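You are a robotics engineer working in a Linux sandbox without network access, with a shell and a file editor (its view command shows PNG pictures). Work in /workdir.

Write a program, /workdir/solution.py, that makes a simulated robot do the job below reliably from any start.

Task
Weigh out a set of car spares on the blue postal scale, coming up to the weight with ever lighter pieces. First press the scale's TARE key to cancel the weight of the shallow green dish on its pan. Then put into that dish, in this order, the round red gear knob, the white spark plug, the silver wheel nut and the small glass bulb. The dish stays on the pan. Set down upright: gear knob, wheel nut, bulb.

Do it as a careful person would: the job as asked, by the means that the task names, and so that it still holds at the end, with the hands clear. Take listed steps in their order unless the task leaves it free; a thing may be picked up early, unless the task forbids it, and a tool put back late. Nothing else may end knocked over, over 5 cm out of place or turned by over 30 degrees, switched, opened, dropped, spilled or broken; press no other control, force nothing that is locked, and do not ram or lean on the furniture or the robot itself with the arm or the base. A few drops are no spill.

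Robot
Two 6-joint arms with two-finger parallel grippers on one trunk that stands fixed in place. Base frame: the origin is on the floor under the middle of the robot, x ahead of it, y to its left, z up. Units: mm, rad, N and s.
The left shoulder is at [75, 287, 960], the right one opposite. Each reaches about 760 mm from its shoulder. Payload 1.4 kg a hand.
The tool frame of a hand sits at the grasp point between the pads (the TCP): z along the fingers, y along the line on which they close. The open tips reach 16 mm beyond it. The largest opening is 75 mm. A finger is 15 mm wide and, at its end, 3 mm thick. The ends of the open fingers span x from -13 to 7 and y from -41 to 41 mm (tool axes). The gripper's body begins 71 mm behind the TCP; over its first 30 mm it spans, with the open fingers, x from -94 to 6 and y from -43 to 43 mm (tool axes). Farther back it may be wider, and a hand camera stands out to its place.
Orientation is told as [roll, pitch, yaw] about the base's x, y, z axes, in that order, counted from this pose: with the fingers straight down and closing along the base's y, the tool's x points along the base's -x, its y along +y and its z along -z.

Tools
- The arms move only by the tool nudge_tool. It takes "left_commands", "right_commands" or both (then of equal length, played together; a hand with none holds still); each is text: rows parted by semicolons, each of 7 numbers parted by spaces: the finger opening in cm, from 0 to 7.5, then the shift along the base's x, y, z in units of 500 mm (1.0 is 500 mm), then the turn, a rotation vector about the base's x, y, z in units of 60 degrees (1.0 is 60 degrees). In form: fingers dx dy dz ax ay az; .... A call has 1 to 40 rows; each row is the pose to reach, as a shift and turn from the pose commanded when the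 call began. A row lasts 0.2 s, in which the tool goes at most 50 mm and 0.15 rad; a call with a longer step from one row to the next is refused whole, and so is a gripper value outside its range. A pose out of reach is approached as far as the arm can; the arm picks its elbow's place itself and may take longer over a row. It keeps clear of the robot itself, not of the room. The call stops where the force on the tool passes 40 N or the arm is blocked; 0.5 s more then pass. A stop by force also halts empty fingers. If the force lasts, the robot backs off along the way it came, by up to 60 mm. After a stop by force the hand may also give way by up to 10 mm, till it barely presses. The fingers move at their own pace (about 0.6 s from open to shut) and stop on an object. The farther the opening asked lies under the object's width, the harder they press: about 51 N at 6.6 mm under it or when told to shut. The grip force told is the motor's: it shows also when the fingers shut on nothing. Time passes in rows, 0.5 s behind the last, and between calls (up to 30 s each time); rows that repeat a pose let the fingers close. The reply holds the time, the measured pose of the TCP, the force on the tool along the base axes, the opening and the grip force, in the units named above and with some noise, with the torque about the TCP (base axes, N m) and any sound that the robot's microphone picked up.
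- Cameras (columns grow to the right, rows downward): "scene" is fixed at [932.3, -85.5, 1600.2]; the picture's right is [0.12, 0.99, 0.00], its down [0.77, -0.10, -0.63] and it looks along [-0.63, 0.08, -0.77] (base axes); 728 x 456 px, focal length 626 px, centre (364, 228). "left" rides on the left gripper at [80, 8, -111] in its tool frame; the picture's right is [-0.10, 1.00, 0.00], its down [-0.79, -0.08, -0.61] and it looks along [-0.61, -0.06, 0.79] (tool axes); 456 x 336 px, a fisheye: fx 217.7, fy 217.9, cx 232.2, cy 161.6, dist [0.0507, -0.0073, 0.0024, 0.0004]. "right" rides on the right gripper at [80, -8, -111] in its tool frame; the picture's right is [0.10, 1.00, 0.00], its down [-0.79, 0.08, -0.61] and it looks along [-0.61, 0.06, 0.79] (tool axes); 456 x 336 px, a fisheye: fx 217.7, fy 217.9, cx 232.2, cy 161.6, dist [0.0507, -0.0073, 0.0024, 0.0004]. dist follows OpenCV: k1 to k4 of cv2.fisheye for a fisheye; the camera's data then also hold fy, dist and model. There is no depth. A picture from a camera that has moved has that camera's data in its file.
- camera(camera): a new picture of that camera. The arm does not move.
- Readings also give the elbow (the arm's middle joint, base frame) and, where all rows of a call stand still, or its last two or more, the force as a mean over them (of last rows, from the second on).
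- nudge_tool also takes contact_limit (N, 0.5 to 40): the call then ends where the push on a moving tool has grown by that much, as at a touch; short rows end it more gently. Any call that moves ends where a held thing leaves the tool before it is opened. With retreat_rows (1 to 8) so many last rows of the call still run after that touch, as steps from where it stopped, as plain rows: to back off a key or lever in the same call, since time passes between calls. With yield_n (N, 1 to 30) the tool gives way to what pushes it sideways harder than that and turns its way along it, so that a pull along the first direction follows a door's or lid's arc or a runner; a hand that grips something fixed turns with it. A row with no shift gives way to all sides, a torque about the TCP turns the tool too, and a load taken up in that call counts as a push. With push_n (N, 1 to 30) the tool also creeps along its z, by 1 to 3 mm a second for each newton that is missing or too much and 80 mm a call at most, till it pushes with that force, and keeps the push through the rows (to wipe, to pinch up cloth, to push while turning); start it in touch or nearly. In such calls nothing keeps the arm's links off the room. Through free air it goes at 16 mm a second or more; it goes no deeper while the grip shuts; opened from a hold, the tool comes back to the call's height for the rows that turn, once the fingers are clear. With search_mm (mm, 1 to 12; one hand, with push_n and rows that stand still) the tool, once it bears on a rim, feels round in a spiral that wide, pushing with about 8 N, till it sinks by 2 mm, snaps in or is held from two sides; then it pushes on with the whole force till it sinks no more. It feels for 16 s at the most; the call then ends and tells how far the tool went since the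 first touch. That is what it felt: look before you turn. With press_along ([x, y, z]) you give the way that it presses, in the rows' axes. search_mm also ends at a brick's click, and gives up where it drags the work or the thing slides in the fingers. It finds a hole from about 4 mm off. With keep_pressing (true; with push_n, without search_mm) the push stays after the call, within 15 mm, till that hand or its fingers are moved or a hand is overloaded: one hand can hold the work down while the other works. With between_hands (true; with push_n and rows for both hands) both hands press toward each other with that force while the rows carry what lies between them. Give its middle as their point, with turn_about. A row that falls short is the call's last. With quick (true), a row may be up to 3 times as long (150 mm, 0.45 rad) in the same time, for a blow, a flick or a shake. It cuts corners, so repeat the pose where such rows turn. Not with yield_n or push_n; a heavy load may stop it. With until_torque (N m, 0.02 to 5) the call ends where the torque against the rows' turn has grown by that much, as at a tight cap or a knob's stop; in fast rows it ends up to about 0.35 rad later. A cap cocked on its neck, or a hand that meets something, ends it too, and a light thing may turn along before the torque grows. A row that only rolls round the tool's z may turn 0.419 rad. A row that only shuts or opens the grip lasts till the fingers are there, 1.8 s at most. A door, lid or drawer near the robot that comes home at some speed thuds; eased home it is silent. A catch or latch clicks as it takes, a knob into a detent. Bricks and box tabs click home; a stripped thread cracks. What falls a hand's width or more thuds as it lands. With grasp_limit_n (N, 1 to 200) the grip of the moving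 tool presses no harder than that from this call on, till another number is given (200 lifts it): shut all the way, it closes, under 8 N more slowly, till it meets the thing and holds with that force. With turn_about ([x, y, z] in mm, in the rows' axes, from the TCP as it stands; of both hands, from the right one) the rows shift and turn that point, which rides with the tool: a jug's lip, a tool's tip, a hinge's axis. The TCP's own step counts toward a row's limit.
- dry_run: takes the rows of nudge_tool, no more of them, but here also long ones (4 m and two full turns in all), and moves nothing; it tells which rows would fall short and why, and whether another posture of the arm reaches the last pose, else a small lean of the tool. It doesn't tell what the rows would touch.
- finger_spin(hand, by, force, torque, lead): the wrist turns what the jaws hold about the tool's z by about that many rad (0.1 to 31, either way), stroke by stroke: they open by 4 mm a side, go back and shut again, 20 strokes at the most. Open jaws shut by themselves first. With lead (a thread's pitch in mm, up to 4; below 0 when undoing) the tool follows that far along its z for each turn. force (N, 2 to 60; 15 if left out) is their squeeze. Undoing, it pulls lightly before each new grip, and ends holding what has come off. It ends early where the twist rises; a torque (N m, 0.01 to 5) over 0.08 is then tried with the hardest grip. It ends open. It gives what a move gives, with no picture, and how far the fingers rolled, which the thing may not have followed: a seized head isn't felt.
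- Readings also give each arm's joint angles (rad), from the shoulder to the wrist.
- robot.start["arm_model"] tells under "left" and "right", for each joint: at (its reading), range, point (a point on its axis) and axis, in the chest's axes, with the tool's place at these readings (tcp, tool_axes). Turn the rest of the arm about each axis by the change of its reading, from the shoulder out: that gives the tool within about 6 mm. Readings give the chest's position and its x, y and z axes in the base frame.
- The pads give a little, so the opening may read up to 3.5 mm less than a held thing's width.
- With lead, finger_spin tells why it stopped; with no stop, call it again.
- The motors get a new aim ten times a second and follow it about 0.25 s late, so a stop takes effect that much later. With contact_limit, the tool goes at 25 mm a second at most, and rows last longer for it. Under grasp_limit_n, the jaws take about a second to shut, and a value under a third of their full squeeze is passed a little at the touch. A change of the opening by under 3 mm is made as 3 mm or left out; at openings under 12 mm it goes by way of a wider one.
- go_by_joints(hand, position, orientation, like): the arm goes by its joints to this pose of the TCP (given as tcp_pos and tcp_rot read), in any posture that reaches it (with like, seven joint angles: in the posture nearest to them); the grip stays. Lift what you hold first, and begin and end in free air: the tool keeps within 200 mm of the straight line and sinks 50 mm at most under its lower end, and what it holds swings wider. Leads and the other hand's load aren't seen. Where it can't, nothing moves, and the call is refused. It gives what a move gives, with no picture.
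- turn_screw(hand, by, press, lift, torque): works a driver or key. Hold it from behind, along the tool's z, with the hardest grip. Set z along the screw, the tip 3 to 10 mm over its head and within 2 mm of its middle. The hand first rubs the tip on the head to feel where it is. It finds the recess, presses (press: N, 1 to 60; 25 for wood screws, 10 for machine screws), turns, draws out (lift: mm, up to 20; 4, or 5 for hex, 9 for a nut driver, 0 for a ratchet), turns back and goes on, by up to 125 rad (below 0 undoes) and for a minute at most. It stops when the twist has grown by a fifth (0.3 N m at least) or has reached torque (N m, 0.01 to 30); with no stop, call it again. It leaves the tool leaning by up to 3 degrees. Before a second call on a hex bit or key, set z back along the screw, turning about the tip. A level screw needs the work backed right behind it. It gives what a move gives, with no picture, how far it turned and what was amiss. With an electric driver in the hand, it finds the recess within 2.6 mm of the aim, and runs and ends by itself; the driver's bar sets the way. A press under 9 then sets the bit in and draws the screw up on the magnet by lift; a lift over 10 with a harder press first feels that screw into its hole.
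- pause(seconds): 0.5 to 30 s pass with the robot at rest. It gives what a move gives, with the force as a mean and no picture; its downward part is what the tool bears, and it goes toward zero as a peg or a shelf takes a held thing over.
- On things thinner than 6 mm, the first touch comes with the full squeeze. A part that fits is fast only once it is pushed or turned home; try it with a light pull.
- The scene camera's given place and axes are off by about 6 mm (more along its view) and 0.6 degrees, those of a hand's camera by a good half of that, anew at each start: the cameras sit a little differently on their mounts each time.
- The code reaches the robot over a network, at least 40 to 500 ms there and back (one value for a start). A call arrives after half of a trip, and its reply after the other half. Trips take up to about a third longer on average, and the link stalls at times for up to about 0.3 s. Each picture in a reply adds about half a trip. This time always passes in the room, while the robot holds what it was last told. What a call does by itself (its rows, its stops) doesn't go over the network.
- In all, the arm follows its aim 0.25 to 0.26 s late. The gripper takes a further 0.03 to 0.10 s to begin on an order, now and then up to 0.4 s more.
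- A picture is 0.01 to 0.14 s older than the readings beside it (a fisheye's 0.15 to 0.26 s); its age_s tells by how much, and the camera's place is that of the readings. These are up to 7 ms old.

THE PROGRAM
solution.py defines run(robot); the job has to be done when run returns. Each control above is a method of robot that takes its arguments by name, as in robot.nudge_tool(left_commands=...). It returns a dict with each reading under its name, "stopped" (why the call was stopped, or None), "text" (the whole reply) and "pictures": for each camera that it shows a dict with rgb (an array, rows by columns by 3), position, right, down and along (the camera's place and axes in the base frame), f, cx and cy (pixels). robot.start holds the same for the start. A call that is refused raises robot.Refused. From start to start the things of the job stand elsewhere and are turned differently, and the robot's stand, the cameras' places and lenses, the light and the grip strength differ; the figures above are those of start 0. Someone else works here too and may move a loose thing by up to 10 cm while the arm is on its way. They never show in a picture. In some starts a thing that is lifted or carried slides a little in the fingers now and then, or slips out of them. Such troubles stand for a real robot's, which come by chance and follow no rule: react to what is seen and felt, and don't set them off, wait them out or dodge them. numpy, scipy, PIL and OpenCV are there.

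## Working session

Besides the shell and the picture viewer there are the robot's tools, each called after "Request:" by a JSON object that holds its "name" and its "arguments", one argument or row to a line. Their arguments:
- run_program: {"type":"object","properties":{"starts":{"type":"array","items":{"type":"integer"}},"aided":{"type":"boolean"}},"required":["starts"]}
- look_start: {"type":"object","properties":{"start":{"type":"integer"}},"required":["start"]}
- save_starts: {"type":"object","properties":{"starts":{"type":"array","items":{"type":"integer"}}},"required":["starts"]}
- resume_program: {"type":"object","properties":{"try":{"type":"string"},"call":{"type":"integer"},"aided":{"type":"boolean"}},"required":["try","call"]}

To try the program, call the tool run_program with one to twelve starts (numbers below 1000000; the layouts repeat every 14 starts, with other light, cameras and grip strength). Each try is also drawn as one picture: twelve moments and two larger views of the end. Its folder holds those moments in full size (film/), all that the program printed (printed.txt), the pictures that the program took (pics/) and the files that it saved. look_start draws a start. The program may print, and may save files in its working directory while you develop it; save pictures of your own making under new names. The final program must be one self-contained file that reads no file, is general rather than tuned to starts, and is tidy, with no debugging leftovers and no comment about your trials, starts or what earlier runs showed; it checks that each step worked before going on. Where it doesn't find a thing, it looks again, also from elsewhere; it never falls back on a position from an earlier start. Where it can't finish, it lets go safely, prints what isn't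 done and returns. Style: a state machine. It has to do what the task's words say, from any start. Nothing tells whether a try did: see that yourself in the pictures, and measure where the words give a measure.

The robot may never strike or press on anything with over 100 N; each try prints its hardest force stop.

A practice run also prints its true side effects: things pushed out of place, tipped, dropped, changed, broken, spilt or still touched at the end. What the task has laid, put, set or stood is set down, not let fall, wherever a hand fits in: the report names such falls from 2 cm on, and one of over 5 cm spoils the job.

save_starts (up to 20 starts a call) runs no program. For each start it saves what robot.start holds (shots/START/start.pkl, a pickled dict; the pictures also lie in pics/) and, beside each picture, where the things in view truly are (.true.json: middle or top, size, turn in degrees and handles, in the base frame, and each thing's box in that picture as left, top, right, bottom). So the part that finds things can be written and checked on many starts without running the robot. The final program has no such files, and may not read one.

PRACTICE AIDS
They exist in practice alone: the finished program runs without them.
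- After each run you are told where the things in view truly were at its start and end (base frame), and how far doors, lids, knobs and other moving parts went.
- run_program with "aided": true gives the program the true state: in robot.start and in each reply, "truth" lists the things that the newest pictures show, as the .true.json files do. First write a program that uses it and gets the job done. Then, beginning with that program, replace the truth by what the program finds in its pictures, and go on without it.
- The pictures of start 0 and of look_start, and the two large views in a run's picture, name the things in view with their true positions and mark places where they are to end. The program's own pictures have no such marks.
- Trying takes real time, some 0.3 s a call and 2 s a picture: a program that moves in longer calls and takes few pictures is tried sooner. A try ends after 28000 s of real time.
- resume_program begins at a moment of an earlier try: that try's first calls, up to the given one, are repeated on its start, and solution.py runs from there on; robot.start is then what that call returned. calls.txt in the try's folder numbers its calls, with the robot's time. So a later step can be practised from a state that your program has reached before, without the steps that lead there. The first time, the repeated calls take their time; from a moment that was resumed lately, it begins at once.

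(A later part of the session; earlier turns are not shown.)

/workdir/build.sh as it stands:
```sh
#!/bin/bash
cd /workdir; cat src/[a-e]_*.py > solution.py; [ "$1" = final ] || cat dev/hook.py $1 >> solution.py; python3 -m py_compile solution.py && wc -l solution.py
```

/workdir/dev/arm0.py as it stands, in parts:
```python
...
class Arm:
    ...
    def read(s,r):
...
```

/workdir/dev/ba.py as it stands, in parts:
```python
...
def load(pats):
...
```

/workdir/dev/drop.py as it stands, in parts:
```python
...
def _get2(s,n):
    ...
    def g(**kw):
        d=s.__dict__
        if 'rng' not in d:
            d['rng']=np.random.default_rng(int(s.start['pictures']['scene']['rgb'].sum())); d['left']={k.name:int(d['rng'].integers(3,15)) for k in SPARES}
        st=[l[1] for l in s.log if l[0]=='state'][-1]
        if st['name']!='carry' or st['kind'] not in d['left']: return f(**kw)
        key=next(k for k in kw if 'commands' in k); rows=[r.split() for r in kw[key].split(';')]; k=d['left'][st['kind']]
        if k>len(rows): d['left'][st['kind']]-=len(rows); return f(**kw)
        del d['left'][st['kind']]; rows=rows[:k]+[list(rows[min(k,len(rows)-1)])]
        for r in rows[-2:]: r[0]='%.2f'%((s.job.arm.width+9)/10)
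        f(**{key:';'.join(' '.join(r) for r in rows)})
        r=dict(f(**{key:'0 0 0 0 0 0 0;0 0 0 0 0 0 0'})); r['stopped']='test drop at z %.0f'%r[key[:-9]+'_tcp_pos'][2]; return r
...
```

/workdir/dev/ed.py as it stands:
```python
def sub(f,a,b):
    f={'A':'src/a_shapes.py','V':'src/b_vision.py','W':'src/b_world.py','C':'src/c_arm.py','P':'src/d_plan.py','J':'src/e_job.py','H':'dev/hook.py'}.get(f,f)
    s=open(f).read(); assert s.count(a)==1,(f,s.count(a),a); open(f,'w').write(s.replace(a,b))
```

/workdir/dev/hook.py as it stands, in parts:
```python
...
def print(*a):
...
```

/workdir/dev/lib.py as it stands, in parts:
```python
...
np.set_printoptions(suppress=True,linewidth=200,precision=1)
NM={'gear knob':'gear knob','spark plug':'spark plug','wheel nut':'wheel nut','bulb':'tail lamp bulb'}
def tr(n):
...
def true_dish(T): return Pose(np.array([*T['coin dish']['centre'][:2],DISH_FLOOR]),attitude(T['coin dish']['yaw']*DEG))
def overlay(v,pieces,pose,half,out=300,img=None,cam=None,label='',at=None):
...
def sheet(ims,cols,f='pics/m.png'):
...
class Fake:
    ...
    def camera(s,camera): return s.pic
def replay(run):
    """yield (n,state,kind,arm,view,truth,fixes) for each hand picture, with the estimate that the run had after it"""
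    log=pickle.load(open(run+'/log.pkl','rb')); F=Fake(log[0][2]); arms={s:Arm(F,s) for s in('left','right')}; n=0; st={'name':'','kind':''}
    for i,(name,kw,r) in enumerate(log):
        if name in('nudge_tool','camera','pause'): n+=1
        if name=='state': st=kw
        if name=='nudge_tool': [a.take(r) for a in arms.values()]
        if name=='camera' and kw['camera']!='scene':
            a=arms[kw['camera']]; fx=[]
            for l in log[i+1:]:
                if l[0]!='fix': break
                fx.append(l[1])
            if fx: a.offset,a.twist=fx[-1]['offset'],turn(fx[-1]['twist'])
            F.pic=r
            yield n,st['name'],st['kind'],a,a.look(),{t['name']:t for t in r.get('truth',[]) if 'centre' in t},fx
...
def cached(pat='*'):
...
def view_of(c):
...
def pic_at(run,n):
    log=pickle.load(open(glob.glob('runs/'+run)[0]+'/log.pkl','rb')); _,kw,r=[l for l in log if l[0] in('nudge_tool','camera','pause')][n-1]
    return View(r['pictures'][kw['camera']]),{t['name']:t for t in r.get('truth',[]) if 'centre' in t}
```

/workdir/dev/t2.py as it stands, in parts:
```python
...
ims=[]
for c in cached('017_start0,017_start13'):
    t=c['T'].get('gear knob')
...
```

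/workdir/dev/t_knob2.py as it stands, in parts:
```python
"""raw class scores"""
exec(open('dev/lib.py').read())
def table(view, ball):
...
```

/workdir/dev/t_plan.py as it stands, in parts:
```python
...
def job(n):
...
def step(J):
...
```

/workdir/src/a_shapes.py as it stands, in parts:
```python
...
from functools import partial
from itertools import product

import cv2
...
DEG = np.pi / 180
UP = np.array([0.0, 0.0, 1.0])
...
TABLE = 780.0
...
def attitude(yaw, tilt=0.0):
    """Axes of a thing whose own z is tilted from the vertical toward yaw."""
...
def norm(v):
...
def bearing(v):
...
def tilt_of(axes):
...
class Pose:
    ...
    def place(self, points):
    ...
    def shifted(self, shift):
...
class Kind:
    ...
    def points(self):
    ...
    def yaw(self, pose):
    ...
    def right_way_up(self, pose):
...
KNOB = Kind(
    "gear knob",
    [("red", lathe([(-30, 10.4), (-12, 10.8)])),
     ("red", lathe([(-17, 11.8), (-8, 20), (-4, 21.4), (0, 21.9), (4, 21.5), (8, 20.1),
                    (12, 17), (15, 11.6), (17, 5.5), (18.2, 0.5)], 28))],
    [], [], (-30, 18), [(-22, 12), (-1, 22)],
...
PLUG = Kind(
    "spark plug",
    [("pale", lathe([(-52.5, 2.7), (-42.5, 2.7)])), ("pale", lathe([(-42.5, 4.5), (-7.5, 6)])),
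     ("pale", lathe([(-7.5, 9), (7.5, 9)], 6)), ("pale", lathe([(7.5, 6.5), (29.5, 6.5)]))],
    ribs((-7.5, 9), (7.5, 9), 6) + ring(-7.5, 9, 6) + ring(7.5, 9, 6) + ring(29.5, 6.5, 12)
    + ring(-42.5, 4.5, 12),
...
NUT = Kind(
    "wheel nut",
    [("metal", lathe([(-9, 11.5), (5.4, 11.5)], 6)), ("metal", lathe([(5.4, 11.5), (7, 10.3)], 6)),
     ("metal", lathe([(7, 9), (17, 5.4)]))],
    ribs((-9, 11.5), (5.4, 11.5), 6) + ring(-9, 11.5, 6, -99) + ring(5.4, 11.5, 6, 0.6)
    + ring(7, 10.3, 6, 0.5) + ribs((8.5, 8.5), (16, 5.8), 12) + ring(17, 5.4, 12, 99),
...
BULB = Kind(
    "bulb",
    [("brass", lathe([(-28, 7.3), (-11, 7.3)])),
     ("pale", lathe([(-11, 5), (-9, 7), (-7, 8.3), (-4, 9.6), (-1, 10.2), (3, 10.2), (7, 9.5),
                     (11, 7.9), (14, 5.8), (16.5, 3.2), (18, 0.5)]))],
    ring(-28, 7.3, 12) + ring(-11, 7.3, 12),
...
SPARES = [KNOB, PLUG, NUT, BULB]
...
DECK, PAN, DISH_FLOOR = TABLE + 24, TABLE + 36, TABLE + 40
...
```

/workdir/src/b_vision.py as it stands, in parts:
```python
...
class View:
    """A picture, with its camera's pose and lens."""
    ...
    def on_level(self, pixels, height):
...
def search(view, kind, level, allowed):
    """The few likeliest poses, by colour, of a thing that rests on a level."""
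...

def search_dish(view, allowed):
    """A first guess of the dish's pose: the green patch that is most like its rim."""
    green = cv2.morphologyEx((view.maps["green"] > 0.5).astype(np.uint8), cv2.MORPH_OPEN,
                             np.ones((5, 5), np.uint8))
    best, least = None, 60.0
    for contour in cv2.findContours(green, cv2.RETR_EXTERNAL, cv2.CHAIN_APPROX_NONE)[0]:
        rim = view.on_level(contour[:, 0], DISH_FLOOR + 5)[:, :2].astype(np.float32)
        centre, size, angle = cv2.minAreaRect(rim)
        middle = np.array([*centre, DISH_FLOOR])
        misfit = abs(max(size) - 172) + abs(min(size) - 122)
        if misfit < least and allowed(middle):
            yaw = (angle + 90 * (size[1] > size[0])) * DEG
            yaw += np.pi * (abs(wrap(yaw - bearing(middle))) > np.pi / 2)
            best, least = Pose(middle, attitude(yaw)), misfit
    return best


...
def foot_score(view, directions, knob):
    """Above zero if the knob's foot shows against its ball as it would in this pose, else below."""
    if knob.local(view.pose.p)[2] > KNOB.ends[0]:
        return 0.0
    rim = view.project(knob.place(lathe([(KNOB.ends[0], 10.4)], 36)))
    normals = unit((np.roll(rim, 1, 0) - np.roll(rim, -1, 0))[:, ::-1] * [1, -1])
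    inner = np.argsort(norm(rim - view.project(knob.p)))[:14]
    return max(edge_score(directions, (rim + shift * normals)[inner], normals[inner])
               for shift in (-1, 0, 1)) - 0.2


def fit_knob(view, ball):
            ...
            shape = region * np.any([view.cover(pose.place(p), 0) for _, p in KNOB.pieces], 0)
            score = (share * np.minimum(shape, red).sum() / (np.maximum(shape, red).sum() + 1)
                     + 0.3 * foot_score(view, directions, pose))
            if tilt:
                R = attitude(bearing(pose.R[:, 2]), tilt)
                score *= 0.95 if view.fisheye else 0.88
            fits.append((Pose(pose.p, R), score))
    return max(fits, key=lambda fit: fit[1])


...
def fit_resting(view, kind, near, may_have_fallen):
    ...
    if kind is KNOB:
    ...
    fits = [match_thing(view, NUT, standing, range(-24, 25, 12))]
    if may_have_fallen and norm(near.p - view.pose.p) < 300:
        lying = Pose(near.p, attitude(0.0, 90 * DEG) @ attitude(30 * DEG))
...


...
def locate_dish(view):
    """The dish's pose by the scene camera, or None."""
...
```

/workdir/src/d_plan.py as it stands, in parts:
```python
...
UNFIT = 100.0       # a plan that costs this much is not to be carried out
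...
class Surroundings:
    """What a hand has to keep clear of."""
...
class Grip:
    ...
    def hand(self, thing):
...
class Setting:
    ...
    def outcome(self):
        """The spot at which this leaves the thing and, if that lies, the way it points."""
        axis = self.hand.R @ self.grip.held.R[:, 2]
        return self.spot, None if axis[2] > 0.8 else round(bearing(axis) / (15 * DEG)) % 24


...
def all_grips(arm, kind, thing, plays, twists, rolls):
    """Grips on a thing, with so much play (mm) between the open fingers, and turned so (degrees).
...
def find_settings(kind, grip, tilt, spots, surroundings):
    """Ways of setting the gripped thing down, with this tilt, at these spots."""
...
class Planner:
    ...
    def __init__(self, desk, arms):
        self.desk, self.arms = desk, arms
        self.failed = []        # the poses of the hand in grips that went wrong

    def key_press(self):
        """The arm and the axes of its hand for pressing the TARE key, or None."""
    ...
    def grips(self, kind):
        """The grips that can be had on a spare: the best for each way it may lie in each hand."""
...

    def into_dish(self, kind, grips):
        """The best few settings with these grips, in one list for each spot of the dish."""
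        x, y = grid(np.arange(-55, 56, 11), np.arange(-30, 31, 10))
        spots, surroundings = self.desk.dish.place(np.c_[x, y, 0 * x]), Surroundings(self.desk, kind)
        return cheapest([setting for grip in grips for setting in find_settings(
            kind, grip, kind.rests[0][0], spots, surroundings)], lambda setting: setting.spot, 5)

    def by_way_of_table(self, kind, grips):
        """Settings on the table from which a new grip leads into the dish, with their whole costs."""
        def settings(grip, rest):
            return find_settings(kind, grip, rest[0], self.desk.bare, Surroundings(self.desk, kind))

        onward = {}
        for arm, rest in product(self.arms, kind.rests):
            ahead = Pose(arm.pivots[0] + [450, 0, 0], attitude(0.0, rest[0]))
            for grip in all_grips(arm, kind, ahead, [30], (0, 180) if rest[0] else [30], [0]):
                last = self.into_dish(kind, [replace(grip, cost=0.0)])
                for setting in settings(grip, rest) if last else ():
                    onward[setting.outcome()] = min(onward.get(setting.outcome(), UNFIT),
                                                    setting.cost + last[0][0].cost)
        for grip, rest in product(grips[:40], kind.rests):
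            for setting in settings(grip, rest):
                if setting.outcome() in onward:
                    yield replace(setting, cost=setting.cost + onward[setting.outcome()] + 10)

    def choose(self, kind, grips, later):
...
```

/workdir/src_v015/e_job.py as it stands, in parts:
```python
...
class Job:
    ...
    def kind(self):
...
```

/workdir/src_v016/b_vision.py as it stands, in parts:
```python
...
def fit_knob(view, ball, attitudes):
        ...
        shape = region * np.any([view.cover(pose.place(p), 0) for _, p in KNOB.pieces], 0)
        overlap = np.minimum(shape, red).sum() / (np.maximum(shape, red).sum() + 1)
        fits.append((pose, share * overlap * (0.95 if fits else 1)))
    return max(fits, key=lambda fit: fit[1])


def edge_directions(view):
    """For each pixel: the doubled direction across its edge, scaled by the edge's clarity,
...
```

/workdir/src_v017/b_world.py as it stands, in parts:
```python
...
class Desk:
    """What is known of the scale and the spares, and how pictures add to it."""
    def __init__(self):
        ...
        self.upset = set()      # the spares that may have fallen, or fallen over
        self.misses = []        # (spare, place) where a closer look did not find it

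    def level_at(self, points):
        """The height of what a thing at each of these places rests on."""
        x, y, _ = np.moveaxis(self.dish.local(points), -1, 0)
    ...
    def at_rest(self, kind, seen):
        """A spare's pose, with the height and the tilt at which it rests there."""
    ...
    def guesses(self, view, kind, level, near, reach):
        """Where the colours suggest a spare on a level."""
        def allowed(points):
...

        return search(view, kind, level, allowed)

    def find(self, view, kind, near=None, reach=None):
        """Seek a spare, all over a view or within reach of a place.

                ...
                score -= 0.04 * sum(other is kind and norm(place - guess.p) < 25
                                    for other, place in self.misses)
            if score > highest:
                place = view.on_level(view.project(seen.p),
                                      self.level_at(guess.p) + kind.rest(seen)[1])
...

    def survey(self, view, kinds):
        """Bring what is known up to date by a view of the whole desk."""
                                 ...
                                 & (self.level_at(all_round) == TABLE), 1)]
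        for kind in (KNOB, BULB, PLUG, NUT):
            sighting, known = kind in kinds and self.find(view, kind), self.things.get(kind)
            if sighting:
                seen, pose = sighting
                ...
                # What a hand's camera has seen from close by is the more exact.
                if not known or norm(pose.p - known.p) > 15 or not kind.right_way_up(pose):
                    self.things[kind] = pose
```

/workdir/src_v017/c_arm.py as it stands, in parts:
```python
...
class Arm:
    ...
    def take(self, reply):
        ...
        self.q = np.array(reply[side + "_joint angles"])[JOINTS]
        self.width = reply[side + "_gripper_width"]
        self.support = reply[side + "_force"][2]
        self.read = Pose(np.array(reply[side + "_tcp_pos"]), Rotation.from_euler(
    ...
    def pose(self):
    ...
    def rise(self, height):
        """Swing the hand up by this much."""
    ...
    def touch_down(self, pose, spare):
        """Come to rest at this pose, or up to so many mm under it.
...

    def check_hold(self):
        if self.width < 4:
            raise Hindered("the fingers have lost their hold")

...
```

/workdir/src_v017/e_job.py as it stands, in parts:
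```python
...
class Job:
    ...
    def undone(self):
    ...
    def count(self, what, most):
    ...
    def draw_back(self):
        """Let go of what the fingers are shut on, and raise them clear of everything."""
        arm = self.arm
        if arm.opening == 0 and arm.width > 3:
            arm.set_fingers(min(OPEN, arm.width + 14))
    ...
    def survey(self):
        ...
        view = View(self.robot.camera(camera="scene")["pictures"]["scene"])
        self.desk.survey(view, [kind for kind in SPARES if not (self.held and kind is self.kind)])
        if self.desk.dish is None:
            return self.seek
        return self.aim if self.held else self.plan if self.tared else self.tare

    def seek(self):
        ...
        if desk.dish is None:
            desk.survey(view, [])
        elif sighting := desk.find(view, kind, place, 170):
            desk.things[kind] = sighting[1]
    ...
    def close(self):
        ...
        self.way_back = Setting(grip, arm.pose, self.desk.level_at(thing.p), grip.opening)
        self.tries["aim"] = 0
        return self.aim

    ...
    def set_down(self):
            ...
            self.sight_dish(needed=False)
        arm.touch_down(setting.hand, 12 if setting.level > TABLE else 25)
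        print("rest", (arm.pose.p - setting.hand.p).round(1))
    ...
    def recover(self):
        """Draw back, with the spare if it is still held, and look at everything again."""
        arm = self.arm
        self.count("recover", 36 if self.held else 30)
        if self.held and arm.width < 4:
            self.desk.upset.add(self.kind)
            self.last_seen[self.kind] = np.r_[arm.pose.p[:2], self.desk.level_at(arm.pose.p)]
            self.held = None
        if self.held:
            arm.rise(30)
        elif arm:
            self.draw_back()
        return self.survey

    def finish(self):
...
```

```bash
cd /workdir && export OMP_NUM_THREADS=1 && cat > dev/e1.py <<'E'
exec(open('dev/ed.py').read())
sub('V','for shift in (-1, 0, 1)) - 0.2','for shift in (-1, 0, 1)) - 0.35')
sub('V','''            score = (share * np.minimum(shape, red).sum() / (np.maximum(shape, red).sum() + 1)
                     + 0.3 * foot_score(view, directions, pose))
            if tilt:
                R = attitude(bearing(pose.R[:, 2]), tilt)
                score *= 0.95 if view.fisheye else 0.88
''','''            overlap = np.minimum(shape, red).sum() / (np.maximum(shape, red).sum() + 1)
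            askew = abs(tilt_of(pose.R[:, 2]) - tilt)
            score = share * overlap + 0.3 * (foot_score(view, directions, pose) - askew)
            if tilt:
                R, score = attitude(bearing(pose.R[:, 2]), tilt), score - 0.08 - 0.025 * tilt
''')
sub('V','if may_have_fallen and norm(near.p - view.pose.p) < 300:','if may_have_fallen:')
sub('W','''                if not known or norm(pose.p - known.p) > 15 or not kind.right_way_up(pose):
''','''                if (not known or norm(pose.p - known.p) > 15 + kind.berth
                        or kind.right_way_up(known) and not kind.right_way_up(pose)):
''')
E
python3 dev/e1.py; cat > dev/t6.py <<'E'
exec(open('dev/lib.py').read())
ims=[]
def test(v,T,lab,near=None):
    d=Desk(); d.dish=true_dish(T); d.upset={NUT}; t=T['wheel nut']; t0=time.time()
    s=d.find(v,NUT,near,170); p=np.array(t['centre'])
    print(lab,t['centre'],t['yaw'],t['tilt'],'->',s and (s[1].p,round(tilt_of(s[1].R[:,2])/DEG),round(NUT.yaw(s[1])/DEG)),'%.1fs'%(time.time()-t0),[g.p.round() for g in d.guesses(v,NUT,TABLE,near,170)])
    ims.append(overlay(v,NUT.pieces if s and 0 else None,s[0] if s else Pose(p,np.eye(3)),22,200,at=p,label=lab))
for n in(383,387,391):
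    v,T=pic_at('017_start13',n); test(v,T,str(n))
T0=T
for c in cached('017_start13'):
    if c['n']>383 and 'wheel nut' in c['T'] and c['n']<405: test(view_of(c),T0,str(c['n']),np.array(c['T']['wheel nut']['centre']))
sheet(ims,4)
E
python3 dev/t6.py
```

```text
fit 0.46
383 [567.0, 84.0, 790.0] -106.0 90 -> (array([619.3, 244.1, 790. ]), 90, 75) 4.2s [array([624., 239., 789.]), array([ 712., -166.,  789.]), array([ 711., -182.,  789.])]
fit 0.46
387 [567.0, 84.0, 790.0] -106.0 90 -> (array([619.4, 243.6, 790. ]), 90, 74) 4.4s [array([624., 239., 789.]), array([ 712., -171.,  789.]), array([ 713., -158.,  789.])]
fit 0.45
391 [567.0, 84.0, 790.0] -106.0 90 -> (array([619.6, 243.7, 790. ]), 90, 75) 4.1s [array([624., 239., 789.]), array([ 712., -170.,  789.]), array([419.,  46., 789.])]
fit 0.52
385 [567.0, 84.0, 790.0] -106.0 90 -> (array([630.4, 250. , 790. ]), 90, 44) 2.7s [array([550., 100., 789.]), array([616., 243., 789.]), array([657., -50., 789.])]
fit 0.45
389 [567.0, 84.0, 790.0] -106.0 90 -> (array([625.3, 249.3, 790. ]), 90, 33) 3.5s [array([552., 102., 789.]), array([615., 247., 789.])]
fit 0.46
393 [567.0, 84.0, 790.0] -106.0 90 -> (array([552. , -58.5, 830. ]), 90, -105) 2.2s [array([683., 123., 789.]), array([674.,  58., 789.]), array([674.,  26., 789.])]
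fit 0.49
397 [567.0, 84.0, 790.0] -106.0 90 -> (array([662.7, 206. , 790. ]), 90, -21) 2.0s [array([648., 206., 789.]), array([596., 247., 789.]), array([514.,  72., 789.])]
fit 0.58
401 [567.0, 84.0, 790.0] -106.0 90 -> (array([584.1, 202.6, 790. ]), 90, 54) 1.6s [array([578., 197., 789.]), array([615., 203., 789.])]
```

View /workdir/pics/m.png

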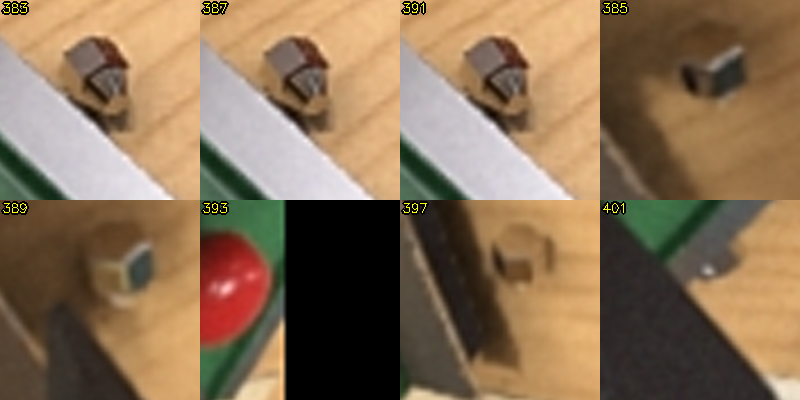

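```bash
cd /workdir && export OMP_NUM_THREADS=1 && cat > dev/t7.py <<'E'
exec(open('dev/lib.py').read())
def change(view,earlier):
    d=np.log(view.rgb+30)-np.log(earlier.rgb+30)
    fine=norm(cv2.GaussianBlur(d,(0,0),1)-cv2.GaussianBlur(d,(0,0),6))
    return cv2.GaussianBlur(fine,(0,0),4)
ims=[]
for run in sorted(glob.glob('runs/017*')):
    log=pickle.load(open(run+'/log.pkl','rb')); prev=None; n=0; drop=None
    for nm,kw,r in log:
        if nm in('nudge_tool','camera','pause'): n+=1
        if nm=='state':
            if kw['name']=='recover' and last=='carry': drop=kw['kind']
            last=kw['name']
        if nm=='camera' and kw['camera']=='scene':
            v=View(r['pictures']['scene'])
            if drop:
                c=change(v,prev); t={t['name']:t for t in r['truth']}.get(NM[drop])
                pk=np.argwhere((c==cv2.dilate(c,np.ones((21,21))))&(c>0.06))[:,::-1]; P=v.on_level(pk,t['centre'][2] if t else 790)
                print(run[5:],n,drop,t and t['centre'],'noise %.3f'%np.median(c),[(*p[:2].round().astype(int).tolist(),round(float(c[k[1],k[0]]),2)) for p,k in zip(P,pk) if p[0]>330])
                if drop=='wheel nut' or run.endswith('t0'): ims.append(np.dstack([np.clip(c*1200,0,255).astype(np.uint8)]*3)[::2,::2])
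            prev=v; drop=None
sheet(ims,3)
E
python3 dev/t7.py
```

```text
017_start0 31 gear knob [579.0, -152.0, 802.0] noise 0.019 [(351, 448, 0.12), (357, 166, 0.25), (358, 106, 0.24), (367, -131, 0.12), (366, -181, 0.17), (368, -232, 0.16), (400, 32, 0.73), (397, -8, 1.17), (373, -435, 0.09), (436, 67, 0.28), (437, -110, 0.07), (474, 84, 0.1), (472, 53, 0.09), (453, -290, 0.44), (479, -262, 0.42), (562, -163, 0.43), (603, -138, 0.42), (613, -101, 0.16)]
017_start1 34 gear knob [607.0, -208.0, 766.0] noise 0.024 [(348, 195, 0.24), (390, 221, 0.39), (371, -155, 0.16), (399, 23, 0.76), (396, -17, 1.17), (408, 68, 0.14), (377, -225, 0.15), (388, -371, 0.12), (420, -102, 0.13), (390, -406, 0.12), (414, -207, 0.15), (446, 84, 0.16), (438, -225, 0.14), (488, 168, 0.21), (468, -119, 0.17), (485, -208, 0.4), (485, -227, 0.4), (521, 87, 0.14), (510, -126, 0.13), (533, 49, 0.07), (527, -199, 0.42), (581, 49, 0.06), (617, -200, 0.52)]
017_start10 38 gear knob [513.0, -225.0, 766.0] noise 0.017 [(394, 432, 0.12), (438, 85, 0.3), (404, 38, 0.79), (509, 119, 0.09), (479, 85, 0.26), (396, -4, 1.22), (432, -64, 0.14), (471, -66, 0.14), (461, -127, 0.27), (565, -77, 0.12), (339, -309, 0.1), (338, -365, 0.15), (500, -202, 0.43), (524, -192, 0.38), (592, -133, 0.24), (508, -231, 0.78), (436, -319, 0.41), (543, -213, 0.26), (710, -83, 0.07)]
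017_start13 31 gear knob [526.0, -258.0, 802.0] noise 0.015 [(413, 400, 0.13), (432, 15, 0.87), (463, 59, 0.1), (428, -29, 1.24), (538, 109, 0.19), (456, -86, 0.08), (394, -192, 0.12), (439, -133, 0.09), (387, -317, 0.44), (513, -140, 0.33), (564, -92, 0.1), (600, -93, 0.1), (385, -404, 0.1), (504, -238, 0.37), (386, -446, 0.12), (608, -144, 0.27), (522, -267, 0.38), (558, -255, 0.51)]
017_start13 213 spark plug [616.0, -362.0, 789.0] noise 0.013 [(431, -130, 0.06), (493, -135, 0.06), (381, -390, 0.1), (627, -134, 0.17), (692, -161, 0.07), (610, -332, 0.68), (617, -386, 0.4), (955, 71, 0.06)]
017_start13 383 wheel nut [567.0, 84.0, 790.0] noise 0.012 [(406, 320, 0.1), (482, 324, 0.09), (536, 111, 0.41), (567, 82, 0.44), (960, 72, 0.07), (954, 37, 0.06)]
017_start3 29 gear knob [308.0, -337.0, 991.0] noise 0.012 [(334, 305, 0.61), (332, -261, 0.08), (330, -341, 0.36), (381, -285, 0.13), (588, 221, 0.1), (380, -378, 0.1), (603, 143, 0.07), (604, 35, 0.24), (630, 94, 0.17), (609, -16, 0.15), (635, -66, 0.66), (655, -24, 0.2), (634, -93, 1.07), (694, 49, 0.19), (624, -179, 0.18), (649, -162, 0.12), (703, -22, 0.14), (630, -245, 0.15), (674, -131, 0.1), (700, -129, 0.1), (696, -163, 0.38), (656, -267, 0.42), (637, -326, 0.13), (659, -282, 0.43), (637, -340, 0.13), (639, -357, 0.12), (735, -127, 0.1), (640, -378, 0.12), (686, -267, 0.43), (642, -394, 0.11), (743, -226, 0.07), (788, -149, 0.13), (772, -237, 0.11)]
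017_start3 75 spark plug [630.0, -231.0, 789.0] noise 0.008 [(441, -339, 0.12), (647, -100, 0.08), (613, -212, 0.16), (659, -233, 0.56)]
017_start3 125 wheel nut [433.0, 262.0, 793.0] noise 0.008 [(393, 380, 0.1), (436, 279, 0.34), (472, 350, 0.06), (619, 27, 0.09)]
017_start3 174 bulb [307.0, 321.0, 986.0] noise 0.008 [(611, 155, 0.07), (641, 157, 0.07), (691, 59, 0.6), (751, -69, 0.14)]
017_start5 31 gear knob [319.0, -318.0, 997.0] noise 0.010 [(344, -408, 0.48), (352, -179, 0.7), (350, -138, 0.63), (341, -76, 0.58), (351, -101, 0.8), (356, 95, 0.54), (360, 153, 0.6), (339, 351, 0.73), (357, 301, 0.7), (582, -311, 0.1), (369, 406, 0.55), (578, -254, 0.12), (563, -82, 0.13), (561, -43, 0.16), (551, 81, 0.26), (545, 125, 0.27), (607, -46, 0.11), (583, 30, 1.15), (585, 60, 0.7), (534, 282, 0.08), (529, 322, 0.13), (526, 350, 0.13), (525, 372, 0.13), (691, -113, 0.42), (701, -131, 0.4), (614, 206, 0.16), (713, -102, 0.34)]
017_start5 59 gear knob [404.0, -255.0, -306.0] noise 0.007 []
017_start5 61 gear knob [404.0, -255.0, -644.0] noise 0.007 []
017_start6 31 gear knob [329.0, -323.0, 977.0] noise 0.034 [(347, -24, 0.06), (335, 423, 0.41), (384, 19, 0.1), (390, 45, 0.08), (449, 45, 0.08), (481, 56, 0.06), (492, 21, 0.07), (540, -296, 0.11), (535, -242, 0.12), (527, -127, 0.14), (501, 218, 0.16), (491, 356, 0.14), (535, -29, 0.14), (519, 118, 0.06), (538, 34, 1.42), (539, 66, 1.0), (578, -138, 0.41), (585, -162, 0.46), (578, -31, 0.07), (564, 96, 0.31), (600, -138, 0.43), (572, 142, 0.42), (563, 268, 0.15), (597, 109, 0.14), (620, 80, 0.13), (625, 106, 0.16), (650, -38, 0.13), (666, -99, 0.1), (647, 112, 0.23), (696, -21, 0.31), (692, 15, 0.06), (687, 109, 0.07), (722, -54, 0.06)]
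017_start6 115 spark plug [557.0, -113.0, 789.0] noise 0.020 [(390, -365, 0.09), (444, -180, 0.06), (557, -212, 0.55), (567, -175, 0.44), (580, -115, 0.48)]
017_start6 161 wheel nut [436.0, 159.0, 793.0] noise 0.020 [(337, 35, 0.06), (399, 367, 0.07), (438, 154, 0.31), (419, 325, 0.15), (493, 328, 0.06)]
017_start6 221 bulb [491.0, 239.0, 789.0] noise 0.020 [(392, 383, 0.08), (404, 308, 0.54), (495, -14, 0.08), (495, 220, 0.57)]
017_start9 31 gear knob [455.0, -201.0, 799.0] noise 0.010 [(373, -439, 0.1), (398, -361, 0.06), (374, -235, 0.58), (501, -332, 0.07), (457, -213, 0.51), (360, -106, 0.11), (445, -115, 0.09), (391, 0, 0.95), (521, -133, 0.09), (560, -91, 0.16), (602, -68, 0.27), (496, 45, 0.07), (338, 222, 0.25), (403, 169, 0.32), (674, -105, 0.14), (478, 102, 0.14), (581, 19, 0.1), (504, 158, 0.11), (444, 222, 0.06), (426, 294, 0.09), (387, 341, 0.08), (479, 358, 0.08)]
017_start9 77 spark plug [562.0, -210.0, 789.0] noise 0.007 [(390, -365, 0.08), (512, -331, 0.44), (468, -196, 0.09), (455, -167, 0.1), (548, -216, 0.36)]
017_start9 131 wheel nut [464.0, 108.0, 793.0] noise 0.007 [(451, 103, 0.29), (405, 171, 0.3), (390, 343, 0.07), (424, 324, 0.09), (373, 437, 0.06), (477, 357, 0.11), (504, 396, 0.07)]
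```

```bash
cd /workdir && export OMP_NUM_THREADS=1 && cat > dev/e1.py <<'E'
exec(open('dev/ed.py').read())
sub('V','''def search_dish(view, allowed):''','''def search_changes(view, earlier):
    """The pixels at which something has come or gone between two views of a fixed camera."""
    change = np.log(view.rgb + 30) - np.log(earlier.rgb + 30)
    detail = norm(cv2.GaussianBlur(change, (0, 0), 1) - cv2.GaussianBlur(change, (0, 0), 6))
    amount = cv2.GaussianBlur(detail, (0, 0), 4)
    return np.argwhere((amount > 0.2) & (amount == cv2.dilate(amount, np.ones((21, 21)))))[:, ::-1]


def search_dish(view, allowed):''')
sub('W','''        self.misses = []        # (spare, place) where a closer look did not find it
''','''        self.misses = []        # (spare, place) where a closer look did not find it
        self.overview = None    # the scene camera's last view
        self.changes = []       # the places that have changed in it since the last grip
''')
sub('W','''        return search(view, kind, level, allowed)
''','''        changes = self.changes if kind is NUT and kind in self.upset else []
        return search(view, kind, level, allowed) + [Pose(p, np.eye(3)) for p in changes if allowed(p)]
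''')
sub('W','''        """Where the colours suggest a spare on a level."""''','''        """Where the colours suggest a spare on a level; a fallen nut may show only as a change."""''')
sub('W','''                                    for other, place in self.misses)
''','''                                    for other, place in self.misses)
                score -= 0.1 * (upset and all(norm(p - guess.p) > 40 for p in self.changes))
''')
sub('W','''    def survey(self, view, kinds):''','''    def note_changes(self, view):
        pixels = search_changes(view, self.overview or view)
        self.changes += [p for level in (TABLE, DISH_FLOOR) for p in view.on_level(pixels, level + 10)
                         if abs(self.level_at(p) - level) < 20]
        self.overview = view

    def survey(self, view):''')
sub('W','''        for kind in (KNOB, BULB, PLUG, NUT):
            sighting, known = kind in kinds and self.find(view, kind), self.things.get(kind)
''','''        self.note_changes(view)
        for kind in (KNOB, BULB, PLUG, NUT):
            sighting, known = self.find(view, kind), self.things.get(kind)
''')
sub('J','''        self.desk.survey(view, [kind for kind in SPARES if not (self.held and kind is self.kind)])
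        if self.desk.dish is None:
            return self.seek
        return self.aim if self.held else self.plan if self.tared else self.tare
''','''        self.desk.survey(view)
        if self.desk.dish is None:
            return self.seek
        return self.plan if self.tared else self.tare
''')
sub('J','''            desk.survey(view, [])
''','''            desk.dish = locate_dish(view)
''')
sub('J','''        self.tries["aim"] = 0
''','''        self.tries["aim"], self.desk.changes, self.planner.blocked = 0, [], []
''')
sub('J','''        """Draw back, with the spare if it is still held, and look at everything again."""
        arm = self.arm
        self.count("recover", 36 if self.held else 30)
        if self.held and arm.width < 4:
            self.desk.upset.add(self.kind)
            self.last_seen[self.kind] = np.r_[arm.pose.p[:2], self.desk.level_at(arm.pose.p)]
            self.held = None
        if self.held:
            arm.rise(30)
        elif arm:
            self.draw_back()
        return self.survey
''','''        """Draw back; then aim anew if the spare is still held, or else look at everything again."""
        arm = self.arm
        self.count("recover", 36 if self.held else 30)
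        if self.held and arm.holds():
            short = arm.pose.p - self.setting.hand.p
            if norm(short) < 35 and short[2] > 0:
                # Either something is in the way there, or the spare has slid down in the fingers.
                self.planner.blocked.append(arm.pose.p)
                self.held = self.held.shifted(-short[2] * UP @ arm.pose.R)
            arm.rise(30)
            return self.aim
        if self.held:
            self.desk.upset.add(self.kind)
            self.last_seen[self.kind] = np.r_[arm.pose.p[:2], self.desk.level_at(arm.pose.p)]
            self.held = None
        if arm:
            self.draw_back()
        return self.survey
''')
sub('J','''        if arm.opening == 0 and arm.width > 3:''','''        if arm.holds():''')
sub('J','''arm.touch_down(setting.hand, 12 if setting.level > TABLE else 25)''','''arm.touch_down(setting.hand, 30)''')
sub('C','''    def check_hold(self):
        if self.width < 4:
''','''    def holds(self):
        return self.opening == 0 and self.width > 4 and self.squeeze > 2

    def check_hold(self):
        if not self.holds():
''')
sub('C','''        self.width = reply[side + "_gripper_width"]
''','''        self.width, self.squeeze = reply[side + "_gripper_width"], reply[side + "_gripper_force"]
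''')
sub('P','''        self.failed = []        # the poses of the hand in grips that went wrong
''','''        self.failed = []        # the poses of the hand in grips that went wrong
        self.blocked = []       # the places at which the held spare could not be set down
''')
sub('P','''        spots, surroundings = self.desk.dish.place(np.c_[x, y, 0 * x]), Surroundings(self.desk, kind)
''','''        spots = self.unblocked(self.desk.dish.place(np.c_[x, y, 0 * x]))
        surroundings = Surroundings(self.desk, kind)
''')
sub('P','''    def into_dish(self, kind, grips):''','''    def unblocked(self, spots):
        return np.array([spot for spot in spots
                         if all(norm((spot - place)[:2]) > 20 for place in self.blocked)])

    def into_dish(self, kind, grips):''')
sub('P','''        """The spot at which this leaves the thing and, if that lies, the way it points."""
        axis = self.hand.R @ self.grip.held.R[:, 2]
        return self.spot, None if axis[2] > 0.8 else round(bearing(axis) / (15 * DEG)) % 24
''','''        """The spot at which this leaves the thing and, if that lies, the way it points."""
        axis = self.hand.R @ self.grip.held.R[:, 2]
        return self.spot, None if axis[2] > 0.8 else round(bearing(axis) / (15 * DEG)) % 24
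''')
sub('P','''        """Settings on the table from which a new grip leads into the dish, with their whole costs."""
        def settings(grip, rest):
            return find_settings(kind, grip, rest[0], self.desk.bare, Surroundings(self.desk, kind))

        onward = {}
        for arm, rest in product(self.arms, kind.rests):
            ahead = Pose(arm.pivots[0] + [450, 0, 0], attitude(0.0, rest[0]))
            for grip in all_grips(arm, kind, ahead, [30], (0, 180) if rest[0] else [30], [0]):
                last = self.into_dish(kind, [replace(grip, cost=0.0)])
                for setting in settings(grip, rest) if last else ():
                    onward[setting.outcome()] = min(onward.get(setting.outcome(), UNFIT),
                                                    setting.cost + last[0][0].cost)
        for grip, rest in product(grips[:40], kind.rests):
            for setting in settings(grip, rest):
                if setting.outcome() in onward:
                    yield replace(setting, cost=setting.cost + onward[setting.outcome()] + 10)
''','''        """Settings on the table from which new grips lead into the dish, with their whole costs."""
        settings = partial(find_settings, kind, spots=self.unblocked(self.desk.bare),
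                           surroundings=Surroundings(self.desk, kind))
        for tilt, _ in kind.rests:
            firsts, onward = [setting for grip in grips[:40] for setting in settings(grip, tilt)], {}
            for arm in self.arms if firsts else ():
                ahead = Pose(arm.pivots[0] + [450, 0, 0], attitude(0.0, tilt))
                for grip in all_grips(arm, kind, ahead, [30], (0, 180) if tilt else [30], [0]):
                    last = self.into_dish(kind, [replace(grip, cost=0.0)])
                    # What has tipped beyond the level takes more than one grip to right.
                    rest = last[0][0].cost if last else 25 * tilt if tilt > 95 * DEG else UNFIT
                    for second in settings(grip, tilt) if rest < UNFIT else ():
                        onward[second.outcome()] = min(onward.get(second.outcome(), UNFIT),
                                                       second.cost + rest)
            yield from (replace(first, cost=first.cost + onward[first.outcome()] + 10)
                        for first in firsts if first.outcome() in onward)
''')
sub('A','from itertools import product\n','')
E
python3 dev/e1.py; grep -n "product" src/*; python3 dev/t6.py 2>&1 | head -0; cat dev/t_plan.py; cat > dev/t8.py <<'E'
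exec(open('dev/lib.py').read())
m={}
for run in sorted(glob.glob('runs/01[5-7]*')):
    for n,kw,r in pickle.load(open(run+'/log.pkl','rb')):
        if n=='state': st=kw
        if n=='nudge_tool' and st['name'] in('close','carry','set_down'):
            s='left' if 'left_commands' in kw else 'right'
            if float(kw[s+'_commands'].split(';')[-1].split()[0])==0 and r[s+'_gripper_width']>10: m.setdefault((st['kind'],st['name']),[]).append(r[s+'_gripper_force'])
for k,v in sorted(m.items()): print(k,sorted(v)[:3],max(v))
E
python3 dev/t8.py
```

```text
exec(open('dev/lib.py').read())
_p=print
def print(*a,**k):
    if len(a)==1: _p(*a,flush=True)
class Rb: pass
def angles(R):
    h=bearing(R[:,1])-np.pi/2; z=attitude(h).T@R[:,2]
    return f"h{wrap(h)/DEG:.0f} l{np.arctan2(z[0],-z[2])/DEG:.0f}"+(f" r{np.arcsin(R[2,1])/DEG:.0f}" if abs(R[2,1])>.02 else '')
def job(n):
    rb=Rb(); rb.start=pickle.load(open(f'shots/{n}/start.pkl','rb')); T=tr(n); J=Job(rb); D=J.desk
    D.dish=true_dish(T); d=D.dish; D.survey(View(rb.start['pictures']['scene']),[]); D.dish=d; D.things={k:true_pose(k,T) for k in SPARES}
    return J
def step(J):
    D=J.desk; k,*later=J.undone(); S=J.planner.choose(k,J.planner.grips(k),later)
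    if not S: return None
    g=S.grip; th=D.things[k]; D.things[k]=D.at_rest(k,S.hand.times(g.held)); J.placed.add(k)
    gap=sphere_gap(S.spheres[None],Surroundings(D,k).bodies)[0]
    return f" {g.arm.side[0]} {angles(g.hand(th).R)}>{angles(S.hand.R)} o{g.opening:.0f} c{g.cost:.0f}/{S.cost:.0f} g{min(gap,99):.0f} {D.dish.local(D.things[k].p)[:2].round().astype(int)}|"
if __name__=='__main__':
  for n in map(int,sys.argv[1:]):
    J=job(n)
    t0=time.time(); a,R=J.planner.key_press(); s=f'{n} bare {len(J.desk.bare)} key {a.side[0]} {np.arccos(-R[2,2])/DEG:.0f} |'
    for _ in range(8):
        if not J.undone(): break
        r=step(J); s+=r or 'NO WAY'
        if not r: break
    print(s+' %.0fs'%(time.time()-t0))
('bulb', 'carry') [6.1, 6.3, 6.4] 11.1
('bulb', 'close') [6.1, 6.2, 6.2] 11.2
('bulb', 'set_down') [6.0, 6.1, 6.1] 11.3
('gear knob', 'carry') [15.5, 15.6, 15.7] 20.5
('gear knob', 'close') [15.4, 15.9, 16.1] 20.2
('gear knob', 'set_down') [15.6, 15.7, 15.7] 20.9
('spark plug', 'carry') [15.7, 15.9, 15.9] 20.7
('spark plug', 'close') [15.9, 16.0, 16.1] 20.4
('spark plug', 'set_down') [15.8, 15.8, 15.8] 20.5
('wheel nut', 'carry') [9.5, 9.6, 11.3] 14.6
('wheel nut', 'close') [9.7, 11.0, 11.1] 14.8
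('wheel nut', 'set_down') [9.0, 9.0, 9.0] 15.5
```

```bash
cd /workdir && export OMP_NUM_THREADS=1 && sed -i "s/D.survey(View(rb.start\['pictures'\]\['scene'\]),\[\])/D.find=lambda *a:None; D.survey(View(rb.start['pictures']['scene']))/" dev/t_plan.py && cat > dev/t_right.py <<'E'
__name__='x'; exec(open('dev/t_plan.py').read())
for n in map(int,sys.argv[1:]):
  rng=np.random.default_rng(n)
  for kind,tilt in((KNOB,68),(KNOB,103),(KNOB,145),(NUT,90)):
    J=job(n); D=J.desk; t0=time.time()
    if kind is NUT: step(J); step(J)
    yaw=rng.uniform(-180,180); D.things[kind]=D.at_rest(kind,Pose(D.things[kind].p,attitude(yaw*DEG,tilt*DEG))); s=f'{n} {kind.name[-4:]} t{tilt} y{yaw:.0f}'
    for _ in range(5):
        if kind not in J.undone(): break
        r=step(J); s+=(r.split(' o')[0]+' c'+r.split(' c')[1].split(' g')[0]+' t%.0f|'%(tilt_of(D.things[kind].R[:,2])/DEG)) if r else ' NO WAY'
        if not r: break
    print(s+' %.0fs'%(time.time()-t0))
E
(python3 dev/t_right.py 0 2 4 > /tmp/a.txt 2>&1 & python3 dev/t_right.py 1 3 5 > /tmp/b.txt 2>&1; wait); cat /tmp/a.txt /tmp/b.txt
```

```text
0 knob t68 y49 r h64 l-15>h60 l49 r-14 c3/7 t0| 15s
0 knob t103 y-83 r h-53 l0>h60 l40 c0/17 t68| l h13 l-15>h-30 l49 r14 c4/7 t0| 32s
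0 knob t145 y-165 r h-0 l22>h-75 l-20 c1/57 t103| r h-51 l23>h60 l-14 c1/17 t68| r h44 l30>h-75 l-38 c2/7 t0| 47s
0  nut t90 y-174 l h6 l8>h15 l8 c0/30 t90| r h15 l38>h-75 l-38 c6/22 t0| 26s
2 knob t68 y-86 r h-71 l-15 r7>h30 l48 r-10 c5/8 t0| 13s
2 knob t103 y-73 r h-88 l8>h45 l44 c1/18 t68| l h46 l-15 r-7>h-30 l48 r10 c4/6 t0| 27s
2 knob t145 y113 r h83 l-0>h0 l45 c1/57 t103| r h2 l8>h45 l44 c0/17 t68| l h46 l-15 r-7>h-30 l48 r10 c4/6 t0| 36s
2  nut t90 y-147 l h33 l38>h-90 l-38 c6/26 t0| l h0 l22>h0 l22 c1/1 t0| 20s
4 knob t68 y160 r h10 l38>h-75 l-30 r26 c5/12 t0| 15s
4 knob t103 y4 r h-11 l8>h30 l44 c0/18 t68| r h31 l-15 r-7>h-30 l48 r10 c4/7 t0| 26s
4 knob t145 y171 r h6 l15>h60 l-28 c0/58 t103| r h21 l8>h75 l-33 c0/19 t68| r h-58 l-15 r7>h45 l48 r-10 c4/7 t0| 32s
4  nut t90 y-151 r h29 l38>h75 l-38 c9/29 t0| r h-15 l23>h15 l22 c1/1 t0| 17s
1 knob t68 y4 r h34 l7>h-45 l8 c0/17 t68| r h-60 l-15 r7>h60 l48 r-10 c4/7 t0| 27s
1 knob t103 y162 r h-18 l30>h-15 l-5 c2/18 t68| r h15 l30 r-7>h-75 l-34 r24 c3/10 t0| 32s
1 knob t145 y-128 r h7 l8>h75 l-38 r-6 c0/59 t103| r h-48 l-0>h-45 l40 c0/17 t68| r h-62 l-15 r7>h60 l48 r-10 c4/6 t0| 38s
1  nut t90 y162 l h-18 l37>h75 l-38 c5/22 t0| 24s
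3 knob t68 y-149 r h31 l30>h-75 l-38 c2/7 t0| 15s
3 knob t103 y-95 r h-65 l-8>h-45 l33 c1/20 t68| r h-62 l-15 r7>h60 l48 r-10 c4/7 t0| 27s
3 knob t145 y108 r h63 l-7>h-15 l42 c1/56 t103| r h-5 l8>h45 l44 c0/19 t68| r h76 l-15>h60 l49 r-14 c3/7 t0| 36s
3  nut t90 y30 l h30 l-0>h105 l0 c0/37 t90| l h105 l-30 r7>h-60 l40 c13/27 t0| 24s
5 knob t68 y110 r h-55 l31 r14>h-75 l-39 r18 c7/17 t0| 5s
5 knob t103 y111 r h-39 l30 r7>h-75 l-13 c4/39 t68| r h76 l-15 r-14>h45 l48 r-6 c7/12 t0| 16s
5 knob t145 y6 r h21 l31 r14>h30 l52 r-30 c10/72 t103| r h23 l15>h-45 l48 r-10 c0/24 t68| r h-88 l-15>h15 l49 r14 c4/7 t0| 30s
5  nut t90 y-77 l h-77 l7>h90 l7 c1/39 t90| l h90 l-30>h-30 l40 c13/30 t0| 22s
```

```bash
cd /workdir && sed -i "s/integers(3,15)/integers(3,12 if k is KNOB else 17)/" dev/drop.py && ./build.sh dev/drop.py
```

```text
1838 solution.py
```

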